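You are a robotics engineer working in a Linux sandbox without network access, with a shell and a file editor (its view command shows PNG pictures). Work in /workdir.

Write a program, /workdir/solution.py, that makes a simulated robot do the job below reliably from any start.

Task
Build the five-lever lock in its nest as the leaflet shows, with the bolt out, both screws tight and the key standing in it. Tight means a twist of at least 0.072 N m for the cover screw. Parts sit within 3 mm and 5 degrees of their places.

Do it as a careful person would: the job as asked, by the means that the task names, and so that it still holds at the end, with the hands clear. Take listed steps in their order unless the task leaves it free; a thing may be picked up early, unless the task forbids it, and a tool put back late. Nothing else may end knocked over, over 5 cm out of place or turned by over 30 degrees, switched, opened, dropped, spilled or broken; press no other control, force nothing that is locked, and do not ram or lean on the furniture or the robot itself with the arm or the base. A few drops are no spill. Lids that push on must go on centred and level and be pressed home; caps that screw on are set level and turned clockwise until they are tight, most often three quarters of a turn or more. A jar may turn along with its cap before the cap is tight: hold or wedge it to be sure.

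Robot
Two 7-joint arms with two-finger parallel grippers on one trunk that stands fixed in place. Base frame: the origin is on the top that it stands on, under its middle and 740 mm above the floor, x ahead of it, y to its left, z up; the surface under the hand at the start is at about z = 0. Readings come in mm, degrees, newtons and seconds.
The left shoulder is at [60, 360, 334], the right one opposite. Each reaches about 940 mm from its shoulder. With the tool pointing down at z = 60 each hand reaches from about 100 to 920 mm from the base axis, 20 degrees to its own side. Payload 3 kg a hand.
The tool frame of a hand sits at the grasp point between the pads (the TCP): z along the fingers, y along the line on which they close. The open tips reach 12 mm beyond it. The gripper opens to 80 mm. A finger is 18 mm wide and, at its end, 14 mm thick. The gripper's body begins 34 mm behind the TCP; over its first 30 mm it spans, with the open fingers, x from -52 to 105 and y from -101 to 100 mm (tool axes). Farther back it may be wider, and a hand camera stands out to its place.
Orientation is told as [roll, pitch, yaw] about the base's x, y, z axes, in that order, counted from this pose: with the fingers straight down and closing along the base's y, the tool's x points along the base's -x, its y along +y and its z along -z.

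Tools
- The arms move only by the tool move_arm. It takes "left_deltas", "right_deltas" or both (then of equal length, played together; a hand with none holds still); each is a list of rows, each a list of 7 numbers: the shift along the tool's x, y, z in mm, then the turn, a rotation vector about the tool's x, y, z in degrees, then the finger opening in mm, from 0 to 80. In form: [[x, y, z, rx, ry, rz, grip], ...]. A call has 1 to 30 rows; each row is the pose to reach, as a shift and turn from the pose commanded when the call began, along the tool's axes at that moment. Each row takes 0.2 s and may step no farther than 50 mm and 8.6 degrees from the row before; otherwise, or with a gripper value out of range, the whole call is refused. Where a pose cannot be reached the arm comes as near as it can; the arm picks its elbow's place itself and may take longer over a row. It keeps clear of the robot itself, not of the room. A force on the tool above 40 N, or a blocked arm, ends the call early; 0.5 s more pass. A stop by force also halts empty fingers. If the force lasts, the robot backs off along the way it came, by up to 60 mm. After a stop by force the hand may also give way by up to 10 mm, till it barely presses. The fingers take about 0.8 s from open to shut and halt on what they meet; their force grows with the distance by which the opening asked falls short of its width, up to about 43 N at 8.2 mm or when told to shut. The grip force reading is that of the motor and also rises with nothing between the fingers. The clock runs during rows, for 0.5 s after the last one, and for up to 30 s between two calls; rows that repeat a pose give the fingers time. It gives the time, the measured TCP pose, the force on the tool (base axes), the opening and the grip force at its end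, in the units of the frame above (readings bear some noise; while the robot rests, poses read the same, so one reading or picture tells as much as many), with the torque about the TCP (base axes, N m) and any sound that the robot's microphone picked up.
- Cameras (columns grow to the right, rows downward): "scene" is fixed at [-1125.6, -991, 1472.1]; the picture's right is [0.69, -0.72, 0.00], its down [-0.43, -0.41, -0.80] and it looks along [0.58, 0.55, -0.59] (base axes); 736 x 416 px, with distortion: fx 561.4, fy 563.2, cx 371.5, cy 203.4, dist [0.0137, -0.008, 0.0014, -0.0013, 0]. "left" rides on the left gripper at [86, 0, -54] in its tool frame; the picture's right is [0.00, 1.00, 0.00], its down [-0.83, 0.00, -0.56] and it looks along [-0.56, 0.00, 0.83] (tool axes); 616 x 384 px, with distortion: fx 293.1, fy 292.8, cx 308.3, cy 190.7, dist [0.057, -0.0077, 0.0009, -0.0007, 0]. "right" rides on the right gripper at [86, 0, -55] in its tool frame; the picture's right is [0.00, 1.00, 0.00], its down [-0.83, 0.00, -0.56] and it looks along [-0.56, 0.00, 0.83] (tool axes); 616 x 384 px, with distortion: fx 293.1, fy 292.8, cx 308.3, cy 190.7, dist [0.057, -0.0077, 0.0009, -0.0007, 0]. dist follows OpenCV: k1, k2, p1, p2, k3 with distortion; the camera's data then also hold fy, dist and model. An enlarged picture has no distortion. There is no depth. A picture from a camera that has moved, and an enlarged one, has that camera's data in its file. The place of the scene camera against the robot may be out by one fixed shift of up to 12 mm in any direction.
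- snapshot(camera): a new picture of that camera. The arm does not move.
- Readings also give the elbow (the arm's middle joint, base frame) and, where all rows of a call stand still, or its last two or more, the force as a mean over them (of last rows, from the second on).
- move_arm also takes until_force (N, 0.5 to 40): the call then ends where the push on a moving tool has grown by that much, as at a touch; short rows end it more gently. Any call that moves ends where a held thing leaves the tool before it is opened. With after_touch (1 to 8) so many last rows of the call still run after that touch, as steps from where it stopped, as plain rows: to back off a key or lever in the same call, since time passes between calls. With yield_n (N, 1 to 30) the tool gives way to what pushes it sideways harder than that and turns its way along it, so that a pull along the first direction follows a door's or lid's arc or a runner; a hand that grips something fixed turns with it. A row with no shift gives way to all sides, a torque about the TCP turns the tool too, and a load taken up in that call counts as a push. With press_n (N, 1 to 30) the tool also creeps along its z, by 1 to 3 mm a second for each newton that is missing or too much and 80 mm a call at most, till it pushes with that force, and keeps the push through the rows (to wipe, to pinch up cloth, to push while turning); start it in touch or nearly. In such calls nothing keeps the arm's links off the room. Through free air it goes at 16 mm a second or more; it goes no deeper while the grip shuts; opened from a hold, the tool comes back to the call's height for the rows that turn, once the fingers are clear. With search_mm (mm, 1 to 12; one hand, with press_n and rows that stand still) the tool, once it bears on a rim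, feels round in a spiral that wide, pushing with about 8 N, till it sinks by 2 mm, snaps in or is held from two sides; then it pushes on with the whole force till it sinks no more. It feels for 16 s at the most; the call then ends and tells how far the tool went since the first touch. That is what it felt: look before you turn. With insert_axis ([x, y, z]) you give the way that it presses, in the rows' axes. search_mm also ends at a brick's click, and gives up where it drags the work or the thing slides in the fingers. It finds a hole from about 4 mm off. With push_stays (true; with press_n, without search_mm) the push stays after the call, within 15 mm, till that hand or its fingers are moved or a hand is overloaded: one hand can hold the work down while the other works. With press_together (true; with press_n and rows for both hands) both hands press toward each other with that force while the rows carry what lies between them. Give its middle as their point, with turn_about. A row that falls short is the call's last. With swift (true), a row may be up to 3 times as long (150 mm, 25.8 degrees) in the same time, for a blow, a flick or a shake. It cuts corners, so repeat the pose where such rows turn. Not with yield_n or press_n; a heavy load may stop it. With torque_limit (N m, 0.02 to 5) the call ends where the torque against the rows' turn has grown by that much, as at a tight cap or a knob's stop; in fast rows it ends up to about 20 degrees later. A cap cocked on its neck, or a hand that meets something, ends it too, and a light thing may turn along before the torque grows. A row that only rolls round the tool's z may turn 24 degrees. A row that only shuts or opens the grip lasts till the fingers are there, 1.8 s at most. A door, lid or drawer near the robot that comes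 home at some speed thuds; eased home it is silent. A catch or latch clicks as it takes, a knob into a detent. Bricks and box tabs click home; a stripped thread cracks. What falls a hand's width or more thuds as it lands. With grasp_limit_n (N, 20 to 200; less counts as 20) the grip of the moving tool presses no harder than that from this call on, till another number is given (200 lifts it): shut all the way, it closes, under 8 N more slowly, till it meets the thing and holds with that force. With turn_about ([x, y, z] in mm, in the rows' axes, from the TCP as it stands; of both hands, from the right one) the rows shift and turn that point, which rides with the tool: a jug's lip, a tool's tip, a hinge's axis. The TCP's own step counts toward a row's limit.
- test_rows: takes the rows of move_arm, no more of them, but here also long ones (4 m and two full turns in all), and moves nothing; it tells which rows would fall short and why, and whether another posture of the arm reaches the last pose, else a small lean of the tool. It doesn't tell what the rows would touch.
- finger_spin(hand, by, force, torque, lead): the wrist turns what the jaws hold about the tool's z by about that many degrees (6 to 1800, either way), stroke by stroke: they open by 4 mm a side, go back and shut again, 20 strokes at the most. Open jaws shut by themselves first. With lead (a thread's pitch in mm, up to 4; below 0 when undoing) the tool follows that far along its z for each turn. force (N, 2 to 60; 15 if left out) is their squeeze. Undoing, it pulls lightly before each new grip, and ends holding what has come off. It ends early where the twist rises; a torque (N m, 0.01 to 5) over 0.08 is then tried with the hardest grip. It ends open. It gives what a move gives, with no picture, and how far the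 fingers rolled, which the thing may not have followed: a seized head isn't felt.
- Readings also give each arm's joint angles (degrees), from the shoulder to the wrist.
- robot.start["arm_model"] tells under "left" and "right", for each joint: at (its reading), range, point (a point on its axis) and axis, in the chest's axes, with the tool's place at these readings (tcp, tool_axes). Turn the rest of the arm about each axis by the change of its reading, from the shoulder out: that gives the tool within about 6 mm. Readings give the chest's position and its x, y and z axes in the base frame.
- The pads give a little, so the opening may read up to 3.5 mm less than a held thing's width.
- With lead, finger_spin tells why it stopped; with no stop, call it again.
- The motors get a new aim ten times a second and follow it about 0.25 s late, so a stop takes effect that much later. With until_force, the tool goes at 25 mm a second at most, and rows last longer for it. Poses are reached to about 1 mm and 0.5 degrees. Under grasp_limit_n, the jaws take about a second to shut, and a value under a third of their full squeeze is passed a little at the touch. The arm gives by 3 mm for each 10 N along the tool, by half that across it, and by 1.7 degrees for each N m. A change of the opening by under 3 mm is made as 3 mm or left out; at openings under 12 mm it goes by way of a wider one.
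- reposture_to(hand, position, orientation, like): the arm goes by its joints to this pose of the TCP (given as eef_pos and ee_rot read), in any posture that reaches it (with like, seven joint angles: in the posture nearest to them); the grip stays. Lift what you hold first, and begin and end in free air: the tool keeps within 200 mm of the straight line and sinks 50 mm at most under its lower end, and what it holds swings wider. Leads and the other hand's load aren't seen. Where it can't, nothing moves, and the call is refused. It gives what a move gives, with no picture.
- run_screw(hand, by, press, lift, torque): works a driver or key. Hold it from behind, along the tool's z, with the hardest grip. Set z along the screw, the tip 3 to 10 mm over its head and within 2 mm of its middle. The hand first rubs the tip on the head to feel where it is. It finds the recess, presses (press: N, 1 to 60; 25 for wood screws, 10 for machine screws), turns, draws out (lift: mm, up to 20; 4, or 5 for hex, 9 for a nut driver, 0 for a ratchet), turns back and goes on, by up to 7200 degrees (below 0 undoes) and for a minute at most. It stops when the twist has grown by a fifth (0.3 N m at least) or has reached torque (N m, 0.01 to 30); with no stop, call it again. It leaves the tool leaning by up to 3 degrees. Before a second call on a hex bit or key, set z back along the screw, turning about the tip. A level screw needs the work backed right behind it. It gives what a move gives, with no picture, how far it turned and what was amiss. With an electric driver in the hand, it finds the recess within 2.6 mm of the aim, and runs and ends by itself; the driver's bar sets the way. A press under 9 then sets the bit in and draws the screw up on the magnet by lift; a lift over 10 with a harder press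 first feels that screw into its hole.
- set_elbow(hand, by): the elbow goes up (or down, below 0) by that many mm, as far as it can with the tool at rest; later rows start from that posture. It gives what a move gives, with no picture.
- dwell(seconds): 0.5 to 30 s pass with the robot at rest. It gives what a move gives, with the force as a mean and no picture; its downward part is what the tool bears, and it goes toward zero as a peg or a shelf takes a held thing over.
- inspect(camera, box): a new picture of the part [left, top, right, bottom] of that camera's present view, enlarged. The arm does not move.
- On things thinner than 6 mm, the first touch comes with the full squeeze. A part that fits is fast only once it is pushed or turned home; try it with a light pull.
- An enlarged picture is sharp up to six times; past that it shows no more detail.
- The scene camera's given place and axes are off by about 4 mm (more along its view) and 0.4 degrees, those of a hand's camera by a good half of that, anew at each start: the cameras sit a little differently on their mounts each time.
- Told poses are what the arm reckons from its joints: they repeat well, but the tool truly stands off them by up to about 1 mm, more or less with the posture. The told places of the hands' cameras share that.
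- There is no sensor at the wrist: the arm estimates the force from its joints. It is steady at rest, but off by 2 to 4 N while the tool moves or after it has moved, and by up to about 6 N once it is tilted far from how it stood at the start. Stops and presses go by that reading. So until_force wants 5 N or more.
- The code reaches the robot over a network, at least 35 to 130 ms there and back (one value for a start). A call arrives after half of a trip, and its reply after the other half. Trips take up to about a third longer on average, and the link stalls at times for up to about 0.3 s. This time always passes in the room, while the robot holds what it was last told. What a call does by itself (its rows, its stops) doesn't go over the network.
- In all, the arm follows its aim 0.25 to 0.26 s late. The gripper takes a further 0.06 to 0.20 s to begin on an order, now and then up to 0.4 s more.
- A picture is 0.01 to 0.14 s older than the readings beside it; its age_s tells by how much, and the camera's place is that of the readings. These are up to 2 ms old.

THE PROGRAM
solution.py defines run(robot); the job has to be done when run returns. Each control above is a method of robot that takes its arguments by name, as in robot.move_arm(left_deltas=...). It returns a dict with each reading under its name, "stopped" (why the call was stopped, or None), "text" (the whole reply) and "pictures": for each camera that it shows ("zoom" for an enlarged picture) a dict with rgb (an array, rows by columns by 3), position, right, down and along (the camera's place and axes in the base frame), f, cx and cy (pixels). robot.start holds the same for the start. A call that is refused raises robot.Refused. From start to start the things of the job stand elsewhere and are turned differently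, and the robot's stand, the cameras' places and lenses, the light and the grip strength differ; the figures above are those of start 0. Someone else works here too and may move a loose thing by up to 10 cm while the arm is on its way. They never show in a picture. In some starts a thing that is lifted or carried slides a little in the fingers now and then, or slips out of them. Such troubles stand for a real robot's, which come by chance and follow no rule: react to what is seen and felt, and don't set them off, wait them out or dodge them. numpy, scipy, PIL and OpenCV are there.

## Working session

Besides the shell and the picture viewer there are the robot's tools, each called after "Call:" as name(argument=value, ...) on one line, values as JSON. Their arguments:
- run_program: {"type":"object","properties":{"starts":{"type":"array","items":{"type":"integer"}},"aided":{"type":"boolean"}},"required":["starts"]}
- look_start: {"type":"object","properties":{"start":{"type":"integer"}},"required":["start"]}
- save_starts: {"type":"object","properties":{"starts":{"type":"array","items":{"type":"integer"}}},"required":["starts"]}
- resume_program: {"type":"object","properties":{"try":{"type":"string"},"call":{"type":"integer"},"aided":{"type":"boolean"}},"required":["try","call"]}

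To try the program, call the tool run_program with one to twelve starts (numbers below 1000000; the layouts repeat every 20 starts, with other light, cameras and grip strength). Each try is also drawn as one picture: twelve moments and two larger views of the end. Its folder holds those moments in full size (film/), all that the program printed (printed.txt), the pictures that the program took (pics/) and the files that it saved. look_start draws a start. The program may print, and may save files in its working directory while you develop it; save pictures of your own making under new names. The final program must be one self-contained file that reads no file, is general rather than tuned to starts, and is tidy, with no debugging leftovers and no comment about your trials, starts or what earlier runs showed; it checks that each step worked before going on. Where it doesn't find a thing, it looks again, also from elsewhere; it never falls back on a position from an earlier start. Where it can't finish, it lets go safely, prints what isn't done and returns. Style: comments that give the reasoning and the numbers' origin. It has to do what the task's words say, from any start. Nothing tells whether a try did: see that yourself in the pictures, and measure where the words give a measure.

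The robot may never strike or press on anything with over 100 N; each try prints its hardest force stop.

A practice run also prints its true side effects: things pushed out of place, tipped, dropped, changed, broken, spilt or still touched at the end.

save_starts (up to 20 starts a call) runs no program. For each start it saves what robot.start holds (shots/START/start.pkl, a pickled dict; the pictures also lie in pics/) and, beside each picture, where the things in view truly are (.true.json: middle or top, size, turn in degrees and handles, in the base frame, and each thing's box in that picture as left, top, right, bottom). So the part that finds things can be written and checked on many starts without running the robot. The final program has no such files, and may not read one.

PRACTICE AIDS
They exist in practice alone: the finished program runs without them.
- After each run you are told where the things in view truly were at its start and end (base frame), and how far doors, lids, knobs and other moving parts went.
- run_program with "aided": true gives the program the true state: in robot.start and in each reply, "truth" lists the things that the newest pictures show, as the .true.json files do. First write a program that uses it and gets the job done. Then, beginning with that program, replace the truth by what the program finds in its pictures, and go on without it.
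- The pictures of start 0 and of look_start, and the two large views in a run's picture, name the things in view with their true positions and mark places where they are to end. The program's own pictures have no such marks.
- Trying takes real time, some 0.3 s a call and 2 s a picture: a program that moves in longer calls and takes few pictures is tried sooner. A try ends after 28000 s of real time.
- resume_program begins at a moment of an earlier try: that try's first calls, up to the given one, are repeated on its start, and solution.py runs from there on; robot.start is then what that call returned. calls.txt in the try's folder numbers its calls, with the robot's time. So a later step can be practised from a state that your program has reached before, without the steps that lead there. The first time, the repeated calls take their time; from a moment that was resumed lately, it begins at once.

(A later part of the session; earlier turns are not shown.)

```bash
cd /workdir && sed -n 1,700p src/70_job.py
```

```text
# ----------------------------------------------------------------------------------------------
# The job
# ----------------------------------------------------------------------------------------------

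Plan = collections.namedtuple('Plan', 'hand hold sign pitch goal cost')


class Job(Workplace):
    # -- planning a grasp

    def opening_for(self, plan, part, G):
        """The widest opening that leaves the fingers room at G, and that room."""
        # Raised a little: the tips may stop on what the part lies on, and the part may seem sunk into that.
        G = raised(G, part.sink + 1.8 + np.clip(self.room.ground(part) - apply(part.pose, part.shape.points)[:, 2].min(), 0, 3))
        options = []
        for more in (14, 9, 5, 3):
            opening = max(plan.hold.width + more, 14)
            room = self.room.clearance(plan.hand.body(G, opening), part)
            options.append((min(room, 2) + more / 14, opening, room))
        return max(options)[1:]

    def hover(self, part, G):
        """The pose over G at which the fingertips are 20 mm above the part."""
        return raised(G, apply(part.pose, part.shape.points)[:, 2].max() - apply(G, PAD)[:, 2].min() + 20)

    def first_look(self, hand, part, hover, opening):
        """A pose beside the hover, for a second line of sight that the fingers don't block."""
        ahead, aside = np.cross(hover[:3, 1], Z), hover[:3, 1]
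        points = apply(part.pose, part.shape.points[::7])

        def cost(T):
            return hand.strain(T) - 10 * hand.sees(T, points, opening) + max(0, 12 - self.room.clearance(hand.body(T, opening)))

        steps_aside = (45 * ahead, 40 * aside, -40 * aside, -35 * ahead, 20 * ahead + 30 * aside, 20 * ahead - 30 * aside, 30 * Z)
        return min((shift(*(step + (0, 0, 15))) @ hover for step in steps_aside), key=cost)

    def entry(self, part, goal):
        """How far above the goal a carried part arrives: 6 mm over all that stands round it."""
        top = RIM if self.in_lock(goal) else 0
        return max(top + 6 - apply(goal, part.shape.points)[:, 2].min(), part.entry + 3 if self.in_lock(goal) else 0)

    def plans(self, part, goals):
        """All ways to bring the part to one of the goals (pose, cost) in a single grasp, the best first."""
        queue, count = [], itertools.count()
        for (rank, hold), sign, (order, pitch) in itertools.product(enumerate(part.holds), (1, -1), enumerate(part.pitches)):
            if abs((part.pose[:3, :3] @ hold.axis)[2]) > 0.55:
                continue
            G = grasp(part, hold, sign, pitch)
            for hand in self.hands:
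                cost = 1.5 * rank + 0.3 * order + hand.strain(G) + apart(hand.aim, G)[0] / 1000
                cost += self.failures[part, hand, hold, sign]
                queue.append((cost, next(count), Plan(hand, hold, sign, pitch, None, None), G, None))
        heapq.heapify(queue)
        # Clearance takes time to work out, so each part of the cost is added only when a plan comes up.
        while queue and queue[0][0] < math.inf:
            cost, _, plan, G, P = heapq.heappop(queue)
            hand = plan.hand
            if plan.cost is not None:
                yield plan, G, P
                continue
            room = self.opening_for(plan, part, G)[1] if P is None else self.room_at_goal(plan, part, P)
            cost += max(0, 3 - room)
            if room > 0.3 and P is not None:
                heapq.heappush(queue, (cost, next(count), plan._replace(cost=cost), G, P))
            elif room > 0.3:
                for goal, extra in goals:
                    P = goal @ inv(part.pose) @ G
                    leaning = lean(P @ DOWN)
                    if abs(P[2, 1]) < 0.5 and leaning < (62 if self.in_lock(goal) else 78):
                        extra += hand.strain(P) + abs(hand.polar(P)[3] - hand.polar(G)[3]) / 200 + max(0, leaning - 50) / 10
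                        heapq.heappush(queue, (cost + extra, next(count), plan._replace(goal=goal), G, P))

    def room_at_goal(self, plan, part, P):
        """The room round the hand once it has let go; the pads give by 1 mm in all, and they may just touch."""
        opening = plan.hold.width - 1 + part.slack
        return self.room.clearance(plan.hand.body(raised(P, part.let_go + 0.5), opening, loaded=False), part) + 1

    def plan(self, part, goals):
        """The best plan that the controller agrees with."""
        barred = set()
        for plan, G, P in itertools.islice((way for way in self.plans(part, goals) if way[0][:4] not in barred), 24):
            hand, opening = plan.hand, self.opening_for(plan, part, G)[0]
            log('  plan', part.name, plan.hand.side, 'hold', plan.hold.point, 'pitch', plan.pitch, 'yaw', round(heading(G @ DOWN)), '->', round(heading(P @ DOWN)), 'lean', round(lean(P @ DOWN)), 'cost %.1f' % plan.cost, 'room %.1f %.1f' % (self.opening_for(plan, part, G)[1], self.room_at_goal(plan, part, P)), '' if self.in_lock(plan.goal) else to_six(plan.goal))  #DEV
            route = [self.first_look(hand, part, self.hover(part, G), opening), *self.route(plan, part, G)]
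            if self.reaches(hand, route, opening):
                return plan
            if not self.reaches(hand, route[:3], opening):
                barred.add(plan[:4])
        return None

    def route(self, plan, part, G):
        """The tool's rough way from above the grasp G to the goal."""
        hover, P = self.hover(part, G), plan.goal @ inv(part.pose) @ G
        return [hover, G, *plan.hand.arc_way(hover, raised(P, self.entry(part, plan.goal)), 0, 80), P]

    def spare_place(self, part):
        """The middle of the nearest patch of bench with room for the part and the fingers."""
        ring = np.array([(x, y, 1) for r in (0.5, 1) for x, y in arc(0, 0, r * (part.shape.ball[1] + 25), n=16)])

        def worth(place):
            # The hand's body reaches 110 mm to the sides, and only the tall things come up to it.
            room = min(thing.shape.distance(apply(inv(thing.pose), place + ring)).min() - 90 * (thing in self.tall)
                       for thing in self.room.things if thing.pose is not None and thing is not part)
            return min(room, 30) - np.linalg.norm(place - part.middle()) / 30

        return max((np.array([x, y, 0.0]) for x in range(160, 461, 30) for y in range(-330, 331, 30)), key=worth)

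    def spare_goals(self, part, flats, onward):
        """Ways to put the part down on the bench, each with the cost of taking it on from there to the onward goals."""
        place, goals, trial = self.spare_place(part), [], copy.copy(part)
        for flat, yaw in itertools.product(flats, range(0, 360, 30)):
            spot = frame(place) @ turn(rz=yaw) @ shift(*-apply(flat, part.shape.ball[0])[:2])
            pose, part.pose, trial.pose = part.pose, None, spot @ flat  # it won't be in its own way
            cost = next((plan.cost for plan, _, _ in self.plans(trial, onward)), 30)
            part.pose = pose
            goals += [(spot @ T, cost + tilt / 20) for T, tilt in part.set_downs(flat)]
        return goals

    # -- moving a part

    def pick(self, part, plan):
        hand, hold = plan.hand, plan.hold

        def aim():
            G = grasp(part, hold, plan.sign, plan.pitch)
            opening, room = self.opening_for(plan, part, G)
            if room < 0 or hand.strain(G) == math.inf:
                raise Trouble('the %s needs another grasp' % part.name)
            return G, opening

        G, opening = aim()
        self.travel(hand, self.first_look(hand, part, self.hover(part, G), opening), opening)
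        self.limber(hand, self.route(plan, part, G))
        part.sure = False
        fit = self.closer(hand, part, [part.pose], 14, (3, 3, 1.5, 1.5, 1.5, 5), 180 if part in self.screws else 10)
        if fit is None or fit.quality < SEEN:
            raise Trouble('the %s is not where it was' % part.name)
        turned = apart(part.pose, part.tidied(fit.pose))[1] > 20
        part.pose, part.sure = part.tidied(fit.pose), True
        if turned:
            raise Trouble('the %s lies another way round' % part.name)
        hand.go(self.hover(part, aim()[0]))
        part.sure = False
        if not self.stereo(hand, part, fit):
            raise Trouble('the %s is not where it was' % part.name)
        G, opening = aim()
        hover = self.hover(part, G)
        hand.move(hover, openings=opening)
        hand.settle(raised(G, min(12, hover[2, 3] - G[2, 3] - 18)), min(0.9, (opening - hold.width) / 7))
        part.sure = False
        short = hand.lower(G[2, 3], 3, part.sink + 2)
        if short > part.sink + 2:
            raise Trouble('the fingers met something above the %s' % part.name)
        if hand.reply['stopped']:
            hand.rise(0.3)
        # Shutting centres the part and squares it to the pads.
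        held = inv(hand.pose) @ part.pose
        point, axis = apply(held, hold.point), held[:3, :3] @ hold.axis * plan.sign
        square = frame(point * (1, 0, 1), Rotation.align_vectors([Y], [axis])[0].as_matrix()) @ frame(-point)
        hand.grip(0, grasp_limit_n=part.squeeze)
        show(hand, '  grip short %.1f off %s' % (short, (inv(G) @ hand.pose)[:3, 3]))  #DEV
        if not -3.5 < hand.gap - hold.width < 1.5 or hand.gap < 1:
            raise Trouble('the fingers did not shut on the %s' % part.name)
        hand.part, hand.held, hand.grip_width = part, square @ held, hand.gap
        hand.rise(hover[2, 3] - G[2, 3] - 5, 10)

    def measure(self, hand, hold):
        """See how the part sits in the fingers now."""
        part, shape = hand.part, hand.part.shape
        view = hand.look(apply(hand.pose @ hand.held, shape.points), 6)
        guess, screens = view.tool @ hand.held, self.room.screens(part)
        point = apply(guess, hold.point)
        x, _, z = apply(inv(view.tool), point) - hand.mount[:3, 3]
        about = frame(point, view.tool[:3, :3]) @ turn(ry=math.degrees(math.atan2(x, z)))  # z along the line of sight
        # One picture tells distance poorly, so that is kept from before the grasp unless the part has slid.
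        fit = refine([view], shape, guess, (1, 0.5, 0.1, 1.5, 3, 1.5), screens=screens, about=about)
        guesses = [about @ shift(z=dz) @ turn(ry=a) @ inv(about) @ guess for dz in {0, -part.doubt, part.doubt}
                   for a in (0, -4, 4, -8, 8, -14, 14, -22, 22)]
        peaks = scan(view, shape, guesses, 8, max(part.cell / 3, 1 / view.scale(point)), 4, plane=about)
        slid = best(refine([view], shape, T, (2, 0.5, 0.1 + 0.7 * part.doubt, 2, 5, 2), screens=screens, about=about) for _, T in peaks)
        if slid.quality > fit.quality + 0.06:
            fit = slid
        keep(view, part.name + ' held', fit, screens, 'change %s slid q %.2f %s' % (to_six(inv(about) @ fit.pose @ inv(guess) @ about), slid.quality, to_six(inv(about) @ slid.pose @ inv(guess) @ about)))  #DEV
        if fit.quality < 0.4:
            raise Trouble('the %s is not seen in the fingers' % part.name)
        hand.held = inv(view.tool) @ fit.pose

    def arrive(self, hand, part, goal):
        """Bring the part over its place in the lock, measuring the case on the way; return the corrected goal.

        It takes two views to tell the distance, and from straight above the cover would hide the whole case.
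        """
        arrival, wide = raised(goal @ inv(hand.held), self.entry(part, goal)), 85 if part is self.cover else 40
        sides = sorted((raised(arrival @ shift(y=y), 15) for y in (-wide, wide)), key=lambda T: apart(hand.aim, T)[0])
        sides = [T for T in sides if hand.strain(T) < math.inf and self.room.clearance(hand.body(T, hand.gap), part) > 5]
        *firsts, last = sides if sides and part is self.cover else sides[:1] + [arrival]
        views = []
        for T in firsts:
            self.travel(hand, T)
            views.append(self.case_view(hand))
        self.travel(hand, last)
        goal = self.refit_case(hand, *views) @ goal
        if last is not arrival:
            self.travel(hand, raised(goal @ inv(hand.held), self.entry(part, goal)))
        return goal

    def put_down(self, part, plan):
        hand = plan.hand
        self.travel(hand, raised(plan.goal @ inv(hand.held), self.entry(part, plan.goal)))
        self.measure(hand, plan.hold)
        P = self.tool_for(plan, part, plan.goal)
        hand.settle(raised(P, 4), 2)
        hand.lower(P[2, 3] - 2)

    def put_in(self, part, plan):
        hand, goal = plan.hand, plan.goal
        for enough in (1.3, 1.3, 2.2):  # the last time, the look afterwards has to decide
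            goal = self.arrive(hand, part, goal)
            self.measure(hand, plan.hold)
            P = self.tool_for(plan, part, goal)
            hand.settle(raised(P, part.entry), 0.45)
            P = raised(P, part.let_go)
            if (self.peck(hand, P) if part in self.screws else self.seat(hand, P, 0 if part.let_go else 1)) < enough:
                return
            hand.rise(P[2, 3] + self.entry(part, goal) - hand.aim[2, 3], 5)
        raise Trouble('the %s does not go into its place' % part.name)

    def tool_for(self, plan, part, goal):
        """The tool's pose that brings the part, as it sits in the fingers now, to the goal; the hand goes over it."""
        hand = plan.hand
        P = part.nearest_goal(goal, hand.pose @ hand.held) @ inv(hand.held)
        if self.room_at_goal(plan, part, P) < -1.5:
            raise Trouble('the %s has slid too far in the fingers' % part.name)
        arrival = raised(P, self.entry(part, goal))
        if apart(hand.aim, arrival)[0] > 3 or apart(hand.aim, arrival)[1] > 2:
            hand.go(arrival, 10)
        return P

    def seat(self, hand, P, beyond):
        """Bring the tool down to P, feeling round for the way if the load catches; return how far it fell short."""
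        if hand.lower(P[2, 3] - beyond, enough=1.3 + beyond) > 1.3 + beyond:
            log('  seat caught', (hand.pose - P)[:3, 3])  #DEV
            hand.feel_in()
        miss = (P - hand.pose)[:3, 3]
        log('  seat off', -miss)  #DEV
        if miss[2] > -1.3 and np.hypot(*miss[:2]) > 2:  # feeling round has dragged it along
            hand.move(shift(*miss[:2], 1) @ hand.aim, 2)
        return -miss[2]

    def peck(self, hand, P):
        """A screw that is dragged tips over in the fingers, so its hole is found by pecking; return how far it fell short.

        The pecks lie along the line of sight, which is least sure.  The tip stops 4 mm short on the
        cover, and 1.6 mm short in the cover's hole, on the rim of the narrower thread.
        """
        ahead, aside = np.cross(P[:3, 1], Z), P[:3, 1]
        tries, near = [a * ahead for a in (0, 1.5, -1.5, 3, -3, 4.5, -4.5)], False
        while tries:
            step = tries.pop(0)
            if step.any():
                hand.rise(P[2, 3] + 6.5 - hand.pose[2, 3])
                hand.settle(raised(shift(*step) @ P, 6.5), 0.4)
            short = hand.lower(P[2, 3] - 1, enough=1.6) - 1
            log('  peck', step, 'off', (hand.pose - P)[:3, 3])  #DEV
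            if short < 0.6:
                return short
            if short < 2.8 and not near:
                tries, near = [step + x * ahead + y * aside for x, y in arc(0, 0, 0.9, n=6)], True
        return short + 0.7

    def release(self, hand):
        """Let go, and rise till the fingertips are 25 mm above the part."""
        part, hand.part = hand.part, None
        part.pose, part.sure = hand.pose @ hand.held, False
        hand.grip(max(hand.gap + part.slack, 14))
        hand.rise(apply(part.pose, part.shape.points)[:, 2].max() - apply(hand.pose, PAD)[:, 2].min() + 25, 10)

    def confirm(self, hand, part):
        """Look whether the part that was just let go lies in its place."""
        goal = part.resting(self.case.pose)
        fit = self.closer(hand, part, [goal, raised(goal, 3)], 3, (1, 1, 1, 1.5, 1.5, 3), 5)
        if fit and fit.quality > SEEN:
            log('  placed', part.name, 'off', to_six(inv(goal) @ fit.pose))  #DEV
            part.pose = fit.pose
            part.sure = part.is_home(self.case.pose)
        if not part.sure:
            raise Trouble('the %s does not look seated' % part.name)

    def shift_aside(self, part):
        """Put the part down in the open, the right way up if there is room to swing it, or else as it lies."""
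        goals = self.spare_goals(part, part.flats, part.goals(self.case.pose))
        lying = max(part.rests, key=lambda rest: rest[2, :3] @ part.pose[2, :3])
        plan = self.plan(part, goals) or self.plan(part, self.spare_goals(part, [lying], goals))
        if plan is None:
            part.sure = False
            raise Trouble('no hand can grasp the %s' % part.name)
        self.carry(part, plan)
        part.sure = any(part.pose[2, :3] @ flat[2, :3] > 0.99 for flat in part.rests)

    def carry(self, part, plan):
        self.failures[part, plan.hand, plan.hold, plan.sign] += 0.7  # so that a repeated try varies the grasp
        self.pick(part, plan)
        (self.put_in if self.in_lock(plan.goal) else self.put_down)(part, plan)
        self.release(plan.hand)

    def recover(self):
        """Get the hands empty and clear after a mishap."""
        for hand in self.hands:
            try:
                if hand.part:
                    part = hand.part
                    self.travel(hand, raised(part.pose @ inv(hand.held), 35))
                    hand.lower((part.pose @ inv(hand.held))[2, 3] - 3, 4)
            except Trouble as trouble:
                print(trouble)
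            if hand.part:
                self.release(hand)
            elif hand.pose[2, 3] < 110:
                if hand.opening < hand.gap + 2:
                    hand.grip(max(hand.gap + 6, 14))
                hand.move(raised(hand.aim, 45), 10)

    def bring(self, part):
        """Take the part into the lock, or else to where it is easier to grasp."""
        burden = self.lying_on(part)
        if burden:
            self.locate(burden)
            self.shift_aside(burden)
        plan = self.plan(part, part.goals(self.case.pose))
        if plan is None:
            self.shift_aside(part)
        else:
            self.carry(part, plan)
            self.confirm(plan.hand, part)

    def build_in(self, part):
        for _ in range(12):
            try:
                if not part.sure:
                    self.locate(part)
                if not part.is_home(self.case.pose):
                    self.bring(part)
                if part.is_home(self.case.pose):
                    if part in self.screws:
                        self.tighten(part)
                    return
            except Trouble as trouble:
                print(trouble)
                self.recover()
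                if part.pose is None:
                    break
        raise Trouble('the %s could not be put in' % part.name)

    def lying_on(self, part):
        """A screw that lies on this part, if there is one."""
        for screw in self.screws:
            if screw is not part and screw.pose is not None and screw not in self.done:
                below = apply(inv(part.pose), [np.r_[screw.middle()[:2], part.pose[2, 3] + 1]])
                if part.shape.distance(below)[0] < 1:
                    return screw
        return None

    # -- the screws

    def head_view(self, hand, screw, above):
        """Fit the head of a standing screw from the pose above; return its height over the cover and the picture."""
        hand.settle(above, 1)
        self.refit_case(hand)
        hole = self.case.pose @ screw.hole
        view = hand.look([apply(hole, (0, 0, 4))], 12)
        screens = self.room.screens(*self.screws)
        fit = best(refine([view], HEAD, raised(hole, z), (0.3, 0.3, 1.5, 1, 1, 0.1), (0.8, 0.5, 0.35, 0.3), screens)
                   for z in range(8))
        keep(view, 'head', fit, screens, 'off %s' % to_six(inv(hole) @ fit.pose))  #DEV
        if fit.quality < SEEN:
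            screw.sure = False
            raise Trouble('%s is not seen in its hole' % screw.name)
        screw.pose = fit.pose
        return (inv(hole) @ fit.pose)[2, 3], view

    def turning_hand(self, screw):
        """A hand, its pose at the start of a stroke, and the longest stroke (degrees) that it has room for."""
        options = []
        for hand, yaw, swing in itertools.product(self.hands, range(-180, 180, 15), (167, 119, 71)):
            # The fingertips stay 1.6 mm above the cover, and so have 1.4 mm of the seated head's side.
            poses = [tool_pose(apply(self.case.pose @ screw.hole, (0, 0, 13.6)), yaw=yaw - a) for a in np.linspace(0, swing, 6)]
            twists = [hand.polar(T)[3] for T in poses]
            if np.ptp(twists) < 180:
                cost = max(map(hand.strain, poses)) + (167 - swing) / 40 + abs(np.mean(twists) + 45) / 200
                options.append((cost + apart(hand.aim, poses[0])[0] / 500, hand, poses, swing))
        for cost, hand, poses, swing in sorted(options, key=lambda option: option[0]):
            if (cost < math.inf and all(self.room.clearance(hand.body(raised(T, 6), 18), screw) > 5 for T in poses)
                    and self.reaches(hand, [raised(poses[0], 35), *poses], 18)):
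                log('  tighten', hand.side, 'yaw', heading(poses[0] @ DOWN), 'swing', swing, 'cost', cost)  #DEV
                return hand, poses[0], swing
        raise Trouble('no hand can turn %s' % screw.name)

    def tighten(self, screw):
        """Turn a standing screw home with the fingers."""
        hand, start, swing = self.turning_hand(screw)
        above = raised(start, 35)
        self.travel(hand, above, 18)
        height, view = self.head_view(hand, screw, above)
        start = frame(apply(screw.pose, (0, 0, 13.6 - height)), start[:3, :3])
        stalls = 0
        while stalls < 4:
            # M5 has a pitch of 0.8 mm.  Once the screw is tight, the pads just slip on its head.
            start = self.strokes(hand, start, swing, math.ceil(np.clip(height / 0.8 * 360 + 150, 1, 1400) / swing), 3.5)
            before, (height, view) = height, self.head_view(hand, screw, above)
            if height < 1.2:
                first = self.recess(view, screw)
                self.strokes(hand, start, 45, 1, 0)
                height, view = self.head_view(hand, screw, above)
                likeness = cv2.matchTemplate(self.recess(view, screw), first[12:-12, 12:-12], cv2.TM_CCOEFF_NORMED).max()
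                log('  likeness %.2f' % likeness)  #DEV
                keep_image('recess', np.hstack([first, self.recess(view, screw)]))  #DEV
                if likeness > 0.9:
                    return
            stalls += height > before - 0.5
        raise Trouble('%s does not go in' % screw.name)

    def strokes(self, hand, start, swing, count, grip):
        """Shut on a head, turn clockwise, open and turn back, so many times; return the start, centred on the head."""
        hand.settle(raised(start, 8), 1)
        hand.settle(start, 0.5)
        centre, n, limit = hand.aim, math.ceil(swing / 23.9), 200 if grip else 28
        offset = start @ inv(centre)
        for _ in range(count):
            turned = [centre @ turn(rz=swing * i / n) @ shift(z=0.4 * i / n) for i in range(n + 1)]
            done = hand.play(turned, grip, grasp_limit_n=limit)
            show(hand, '  stroke')  #DEV
            if not done or not 5.5 < hand.gap < 10.5:
                raise Trouble('the fingers lost the head of the screw')
            # A head that is gripped off centre pulls the tool aside, by twice that much after half a turn.
            pull = shift(*0.4 * (hand.pose - turned[-1])[:2, 3])
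            hand.aim, centre = turned[-1], pull @ centre
            hand.play([hand.aim] + [pull @ T for T in turned[::-1]], 16)
        return offset @ centre

    @staticmethod
    def recess(view, screw):
        """The top of the head as seen from straight above, 10 px a mm."""
        x, y = np.mgrid[-4.2:4.21:0.1, -4.2:4.21:0.1]
        return view.colours(view.project(apply(screw.pose, (0, 0, 4.2)) + np.dstack([x, y, 0 * x]))).mean(2)

    # -- all of it

    def run(self):
        self.failures = collections.Counter()
        self.survey()
        for part in self.parts:
            if skipped(part): continue  #DEV
            log('=====', part.name, 't', self.left.robot_time())  #DEV
            checkpoint(self, part.name)  #DEV
            self.build_in(part)
            self.done.append(part)
            if part is self.cover:  # from here on, case and cover are seen as one, and nothing under the cover
                self.case.shape, self.bolt.shape = SHUT_CASE, BOLT_HEAD
                self.room.things = [thing for thing in self.room.things if thing not in (*self.levers, self.curtain, part)]
            print('the %s is in' % part.name)
        self.last_look()

    def last_look(self):
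        """From well above, so that the hands end clear, check that the bolt is still out."""
        hand = self.vantage(self.case.middle(), 230)
        if hand:
            self.refit_case(hand)
            goal = self.bolt.resting(self.case.pose)
            fit = self.closer(hand, self.bolt, [goal], 8, (3, 3, 0.1, 0.2, 0.2, 2), 2)
            if fit.quality < SEEN or apart(goal, fit.pose)[0] > 3:
                self.done.remove(self.bolt)
                raise Trouble('the bolt is not out')


def run(robot):
    job = Job(robot)
    try:
        job.run()
    except Trouble as trouble:
        print(trouble)
        job.recover()
        print('not done:', ', '.join(part.name for part in job.parts if part not in job.done))
```

```bash
cd /workdir && cat src/10_geom.py src/50_hand.py
```

```text
import collections
import contextlib
import copy
import dataclasses
import functools
import heapq
import itertools
import math

import cv2
import numpy as np
from scipy.ndimage import gaussian_filter1d
from scipy.spatial.transform import Rotation


# ----------------------------------------------------------------------------------------------
# Poses: 4 x 4 matrices in mm; angles in degrees
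# ----------------------------------------------------------------------------------------------

def frame(place=(0, 0, 0), axes=None):
    T = np.eye(4)
    T[:3, 3] = place
    if axes is not None:
        T[:3, :3] = axes
    return T


def shift(x=0.0, y=0.0, z=0.0):
    return frame((x, y, z))


def turn(rx=0.0, ry=0.0, rz=0.0):
    return frame(axes=Rotation.from_rotvec([rx, ry, rz], degrees=True).as_matrix())


def inv(T):
    return frame(-T[:3, :3].T @ T[:3, 3], T[:3, :3].T)


def apply(T, points):
    return np.asarray(points, float) @ T[:3, :3].T + T[:3, 3]


def to_six(T):
    return np.r_[T[:3, 3], Rotation.from_matrix(T[:3, :3]).as_rotvec(degrees=True)]


def from_six(v):
    return shift(*v[:3]) @ turn(*v[3:])


def apart(A, B):
    """Distance (mm) and angle (degrees) between two poses."""
    v = to_six(inv(A) @ B)
    return np.linalg.norm(v[:3]), np.linalg.norm(v[3:])


def between(A, B, share):
    return A @ from_six(share * to_six(inv(A) @ B))


def raised(T, dz):
    return shift(z=dz) @ T


def heading(T):
    return math.degrees(math.atan2(T[1, 0], T[0, 0]))


def lean(T):
    """Angle between a frame's z and the vertical."""
    return math.degrees(math.acos(np.clip(T[2, 2], -1, 1)))


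def steps(A, B, pace, swing=8.0):
    """Poses on the straight way from A to B, at most pace mm and swing degrees apart."""
    distance, angle = apart(A, B)
    n = max(1, math.ceil(distance / pace), math.ceil(angle / swing))
    return [between(A, B, (i + 1) / n) for i in range(n)]


X, Y, Z = np.eye(3)
DOWN = turn(ry=180)  # the tool with its fingers straight down, closing along y


def tool_pose(place, roll=0.0, pitch=0.0, yaw=0.0):
    return frame(place) @ turn(rz=yaw) @ turn(ry=pitch) @ turn(rx=roll) @ DOWN


# ----------------------------------------------------------------------------------------------
# One hand: moving, gripping and looking
# ----------------------------------------------------------------------------------------------

class Trouble(Exception):
    """A step did not work."""


class Arm:
    """The chain of joints, from the robot's own model; it foretells how the controller will move them."""

    def __init__(self, start, side, tool):
        model, chest = start['arm_model'][side], frame(start['chest position'], np.transpose(start['chest axes']))
        self.at, self.limits, self.tool = np.array(model['at']), np.array(model['range']), tool
        self.points, self.axes = apply(chest, model['point']), np.array(model['axis']) @ chest[:3, :3].T

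    def place(self, joints):
        """The tool's pose, and a point on each joint's axis and its direction."""
        T, points, axes = np.eye(4), [], []
        turns = Rotation.from_rotvec(self.axes * (joints - self.at)[:, None], degrees=True).as_matrix()
        for point, axis, R in zip(self.points, self.axes, turns):
            points.append(apply(T, point))
            axes.append(T[:3, :3] @ axis)
            T = T @ frame(point - R @ point, R)
        return T @ self.tool, np.array(points), np.array(axes)

    def toward(self, joints, target, third=None):
        """A step of the joints toward the target: the smallest one, or one that also sets joint 3."""
        T, points, axes = self.place(joints)
        J = np.r_[np.cross(axes, T[:3, 3] - points).T / 1000, axes.T]
        miss = np.r_[(target - T)[:3, 3] / 1000, Rotation.from_matrix(target[:3, :3] @ T[:3, :3].T).as_rotvec()]
        if third is not None:
            J, miss = np.r_[J, np.eye(7)[2:3]], np.r_[miss, math.radians(third - joints[2])]
        return joints + np.degrees(J.T @ np.linalg.solve(J @ J.T + 1e-5 * np.eye(len(J)), miss))

    def follow(self, joints, poses):
        """The joints along a way.  The controller always takes the smallest step, so the elbow drifts."""
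        track = [joints]
        for A, B in zip(poses, poses[1:]):
            for T in steps(A, B, 30, 6):
                track.append(self.toward(track[-1], T))
        return track

    def swivelled(self, joints, third):
        """The posture with the tool where it is and joint 3 at this angle."""
        target = self.place(joints)[0]
        for angle in [*np.linspace(joints[2], third, 12), third, third]:
            joints = self.toward(joints, target, angle)
        return joints


class Hand:
    def __init__(self, robot, side):
        self.robot, self.side = robot, side
        self.sign = 1 if side == 'left' else -1
        self.read(robot.start)
        self.arm = Arm(robot.start, side, self.pose)
        self.shoulder = self.arm.points[1]
        self.aim = self.pose  # the commanded pose, which rows count from
        self.opening = 80.0
        self.part = self.held = None  # what it holds, and that part's pose in the tool's frame
        picture = robot.start['pictures'][side]
        self.mount = self.told_mount = inv(self.pose) @ told_camera(picture)
        self.focal, self.centre = picture['f'], np.array([picture['cx'], picture['cy']])
        self.picture_size = np.array(picture['rgb'].shape[1::-1])

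    def read(self, reply):
        self.reply = reply
        _clock[0] = reply['time_s']  #DEV
        self.pose = tool_pose(reply[self.side + '_eef_pos'], *reply[self.side + '_ee_rot'])
        self.gap = reply[self.side + '_finger_gap']
        self.joints = np.array(reply[self.side + '_joint angles'])

    def robot_time(self): return _clock[0]  #DEV

    # -- where it can go

    def polar(self, T):
        """Bearing and distance from the shoulder, height, the wrist's roll (about joint 7), pitch and roll."""
        dx, dy = T[:2, 3] - self.shoulder[:2]
        bearing = math.degrees(math.atan2(dy, dx))
        yaw, pitch, roll = Rotation.from_matrix((T @ DOWN)[:3, :3]).as_euler('ZYX', degrees=True)
        return np.array([bearing, math.hypot(dx, dy), T[2, 3], (self.sign * (yaw - bearing) + 225) % 360 - 225, pitch, roll])

    def from_polar(self, v):
        bearing, distance, z, twist, pitch, roll = v
        x, y = self.shoulder[:2] + distance * turn(rz=bearing)[:2, 0]
        return tool_pose((x, y, z), roll, pitch, bearing + self.sign * twist)

    def wrist(self, T):
        """The wrist's middle: 207 mm behind the TCP, and 88 mm aside toward the shoulder."""
        behind = apply(T, (0, 0, -207))
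        aside = (self.shoulder - behind) * (1, 1, 0)
        aside -= T[:3, 2] * (aside @ T[:3, 2])
        return behind + 88 * aside / np.linalg.norm(aside)

    def strain(self, T):
        """0 where the arm is at ease, and growing toward its limits.

        The elbow's range keeps the wrist 205 to 719 mm from the shoulder; joint 7 ends at -209 and 119 degrees.
        """
        span, twist = np.linalg.norm(self.wrist(T) - self.shoulder), self.polar(T)[3]
        if not (200 < span < 715 and -212 < twist < 122):
            return math.inf
        return max(0, 260 - span, span - 655) / 15 + max(0, abs(twist + 45) - 125) / 12

    def body(self, T, opening, loaded=True):
        """Padded points on the hand, its wrist and its load, with the tool at T."""
        points = [moved(T, hand_skin(round(opening))), padded([self.wrist(T)], 58)]
        if self.part and loaded:
            points.append(padded(apply(T @ self.held, self.part.shape.points[::3]), 0))
        return np.concatenate(points)

    def arc_way(self, A, B, height, pace):
        """Poses from above A to above B, at least so high, round the shoulder and within the wrist's range."""
        a, b = self.polar(A), self.polar(B)
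        a[2], b[2] = max(a[2], height), max(b[2], height)
        length = math.hypot(math.radians(b[0] - a[0]) * max(a[1], b[1]), *(b - a)[1:3])
        angle = math.hypot(b[0] - a[0] + self.sign * (b[3] - a[3]), *(b - a)[4:])
        n = max(1, math.ceil(length / pace), math.ceil(angle / (pace / 5)))
        return [self.from_polar(a + (b - a) * i / n) for i in range(n + 1)]

    def can_follow(self, poses):
        """Ask the controller whether the arm gets through these poses."""
        poses = [poses[round(i)] for i in np.linspace(0, len(poses) - 1, min(30, len(poses)))]
        try:
            text = self.robot.test_rows(**self.rows(poses, [self.opening] * len(poses)))['text']
        except self.robot.Refused as refusal:
            log('   refused', refusal)  #DEV
            return False
        if 'every row is in reach' not in text: log('   test', self.side, text[:230].replace('\n', ' '))  #DEV
        return 'every row is in reach' in text

    # -- moving

    def rows(self, poses, openings):
        rows, spin = [], np.zeros(3)
        for T, opening in zip(poses, openings):
            v = to_six(inv(self.aim) @ T)
            long_way = v[3:] * (1 - 360 / max(np.linalg.norm(v[3:]), 1))  # a turn may go on past 180 degrees
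            spin = min(v[3:], long_way, key=lambda r: np.linalg.norm(r - spin))
            rows.append([float(a) for a in (*v[:3], *spin, opening)])
        return {self.side + '_deltas': rows}

    def play(self, poses, openings=None, **options):
        """Run rows through these poses, 20 a call so that no call turns the tool by 180 degrees.

        Returns whether the last pose was reached.
        """
        openings = np.clip(np.broadcast_to(self.opening if openings is None else openings, len(poses)), 0, 80)
        poses, openings = mishap(self, poses, openings)  #DEV
        for i in range(0, len(poses), 20):
            self.read(self.robot.move_arm(**self.rows(poses[i:i + 20], openings[i:i + 20]), **options))
            self.aim, self.opening = poses[i:i + 20][-1], openings[i:i + 20][-1]
            off, angle = apart(self.aim, self.pose)
            if self.reply['stopped'] or off > 3 or angle > 1.5: show(self, '   !')  #DEV
            if self.reply['stopped'] or off > 2.5 or angle > 1:
                self.aim = self.pose
            if self.part and self.gap < self.grip_width - 2.5:
                self.part.pose, self.part.sure = self.pose @ self.held, False
                lost, self.part = self.part, None
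                raise Trouble('the %s slipped out of the fingers' % lost.name)
            if self.reply['stopped'] or off > 8 or angle > 3:
                return False
        return True

    def move(self, target, pace=40.0, **options):
        return self.play(steps(self.aim, target, pace), **options)

    def go(self, target, pace=40.0):
        if not self.move(target, pace):
            raise Trouble('the %s arm was stopped' % self.side)

    def rise(self, dz, pace=15.0):
        self.go(raised(self.aim, dz), pace)

    def grip(self, opening, **options):
        self.play([self.aim] * 3, opening, **options)

    def settle(self, T, within):
        """Go to T and work off what the joints' friction leaves sideways (about 0.5 mm a move)."""
        self.go(T, 10)
        for _ in range(4):
            miss = T[:3, 3] - self.pose[:3, 3]
            if np.hypot(*miss[:2]) <= within:
                break
            log('      settle', miss)  #DEV
            self.go(shift(*(0.7 * miss)) @ self.aim)

    def lower(self, z, pace=2.0, enough=math.inf):
        """Go straight down till the TCP is at z or something is touched; return how far it fell short.

        The force reading wavers, so after a touch more than enough mm short it goes on while it gains ground.
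        """
        while True:
            before = self.pose[2, 3]
            end = raised(self.aim, z - before)
            near = raised(end, np.clip(before - z, 0, 3))  # a fingertip meets the bench hard unless it creeps
            self.play(steps(self.aim, near, pace) + steps(near, end, 1), until_force=6)
            if self.pose[2, 3] - z < enough or self.pose[2, 3] > before - 0.7:
                break
        return self.pose[2, 3] - z

    def feel_in(self):
        """Press down lightly and feel round till what is held sinks in."""
        down = [float(v) for v in -self.aim[2, :3]]
        self.play([self.aim] * 3, press_n=8, search_mm=3, insert_axis=down)
        show(self, '   felt')  #DEV
        self.aim = self.pose

    def reposture(self, joints):
        """Change the arm's posture with the tool where it is."""
        yaw, pitch, roll = Rotation.from_matrix((self.aim @ DOWN)[:3, :3]).as_euler('ZYX', degrees=True).tolist()
        with contextlib.suppress(self.robot.Refused):  # then nothing has moved
            self.read(self.robot.reposture_to(hand=self.side, position=self.aim[:3, 3].tolist(),
                                              orientation=[roll, pitch, yaw], like=joints.tolist()))
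        if self.reply['stopped'] or apart(self.aim, self.pose)[0] > 2.5:
            self.aim = self.pose

    # -- looking

    def sees(self, T, points, opening):
        """The share of these points that the camera would see with the tool at T."""
        P = apply(inv(T), points)
        Q = apply(inv(self.mount), P)
        inside = (np.abs(self.focal * Q[:, :2] / Q[:, 2:]) < self.picture_size / 2 - 15).all(1)
        return (inside & ~jaws_shape(round(opening)).hides(P, self.mount[:3, 3], -0.9)).mean()

    def picture(self, lo, hi):
        """An enlarged picture that holds this window of the camera's view."""
        lo, hi = np.clip(lo, 0, self.picture_size), np.clip(hi, 0, self.picture_size)
        size = self.picture_size * np.clip(((hi - lo) / self.picture_size).max(), 1 / 6, 1)
        lo = np.clip((lo + hi - size) / 2, 0, self.picture_size - size)
        picture = self.robot.inspect(camera=self.side, box=[int(v) for v in (*lo, *(lo + size))])['pictures']['zoom']
        tool = told_camera(picture) @ inv(self.told_mount)
        return View(picture, tool @ self.mount, self, tool)

    def look(self, points, margin=5.0):
        """An enlarged picture that holds these points with so many mm round them."""
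        Q = apply(inv(self.pose @ self.mount), points)
        depth = np.maximum(Q[:, 2:], 20)
        pixels, pad = self.centre + self.focal * Q[:, :2] / depth, self.focal * margin / depth
        return self.picture((pixels - pad).min(0), (pixels + pad).max(0))

    def panorama(self):
        """The whole view at twice the sharpness, put together from its quarters."""
        size = self.picture_size
        whole = {'rgb': np.zeros((*2 * size[::-1], 3), np.uint8), 'f': 2 * self.focal, 'cx': size[0], 'cy': size[1]}
        for corner in itertools.product((0, 0.48), repeat=2):
            tile = self.picture(size * corner, size * np.add(corner, 0.52))
            k = whole['f'] / tile.focal
            cv2.warpAffine(tile.rgb, np.c_[k * np.eye(2), size - k * tile.centre], tuple(2 * size), whole['rgb'],
                           cv2.INTER_LINEAR, cv2.BORDER_TRANSPARENT)
        return View(whole, tile.eye, self, tile.tool)

    def calibrate(self):
        """Find where the camera truly sits (some 5 mm and 0.3 degrees off at most) from its view of the open pads."""
        views = [self.look([apply(self.pose, (2, side * 46, 3))], 23) for side in (-1, 1)]
        pads = copy.copy(jaws_shape(self.gap))
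        pads.solids = []
        for view in views:
            view.eye, view.screens = self.told_mount, []

        def fitted(views, T):
            return refine(views, pads, T, (3, 3, 3, 0.25, 0.25, 0.25), (2.5, 1.5, 1.0, 0.6, 0.4, 0.3, 0.2),
                          about=frame(self.told_mount[:3, 3]))

        # One pad first: with the distance wrong, a fit to both would cling to one of them.
        guesses = [shift(*(depth * self.told_mount[:3, 2])) for depth in (0, -4, 4)]
        fit = best(fitted(views, fitted([view], T).pose)
                   for view in views for _, T in scan(view, pads, guesses, 9, 0.3, 2, plane=self.told_mount))
        log('calibrate', self.side, to_six(fit.pose), 'q %.2f' % fit.quality)  #DEV
        if fit.quality > 0.8:
            self.mount = inv(fit.pose) @ self.told_mount
        return fit.quality > 0.8
```

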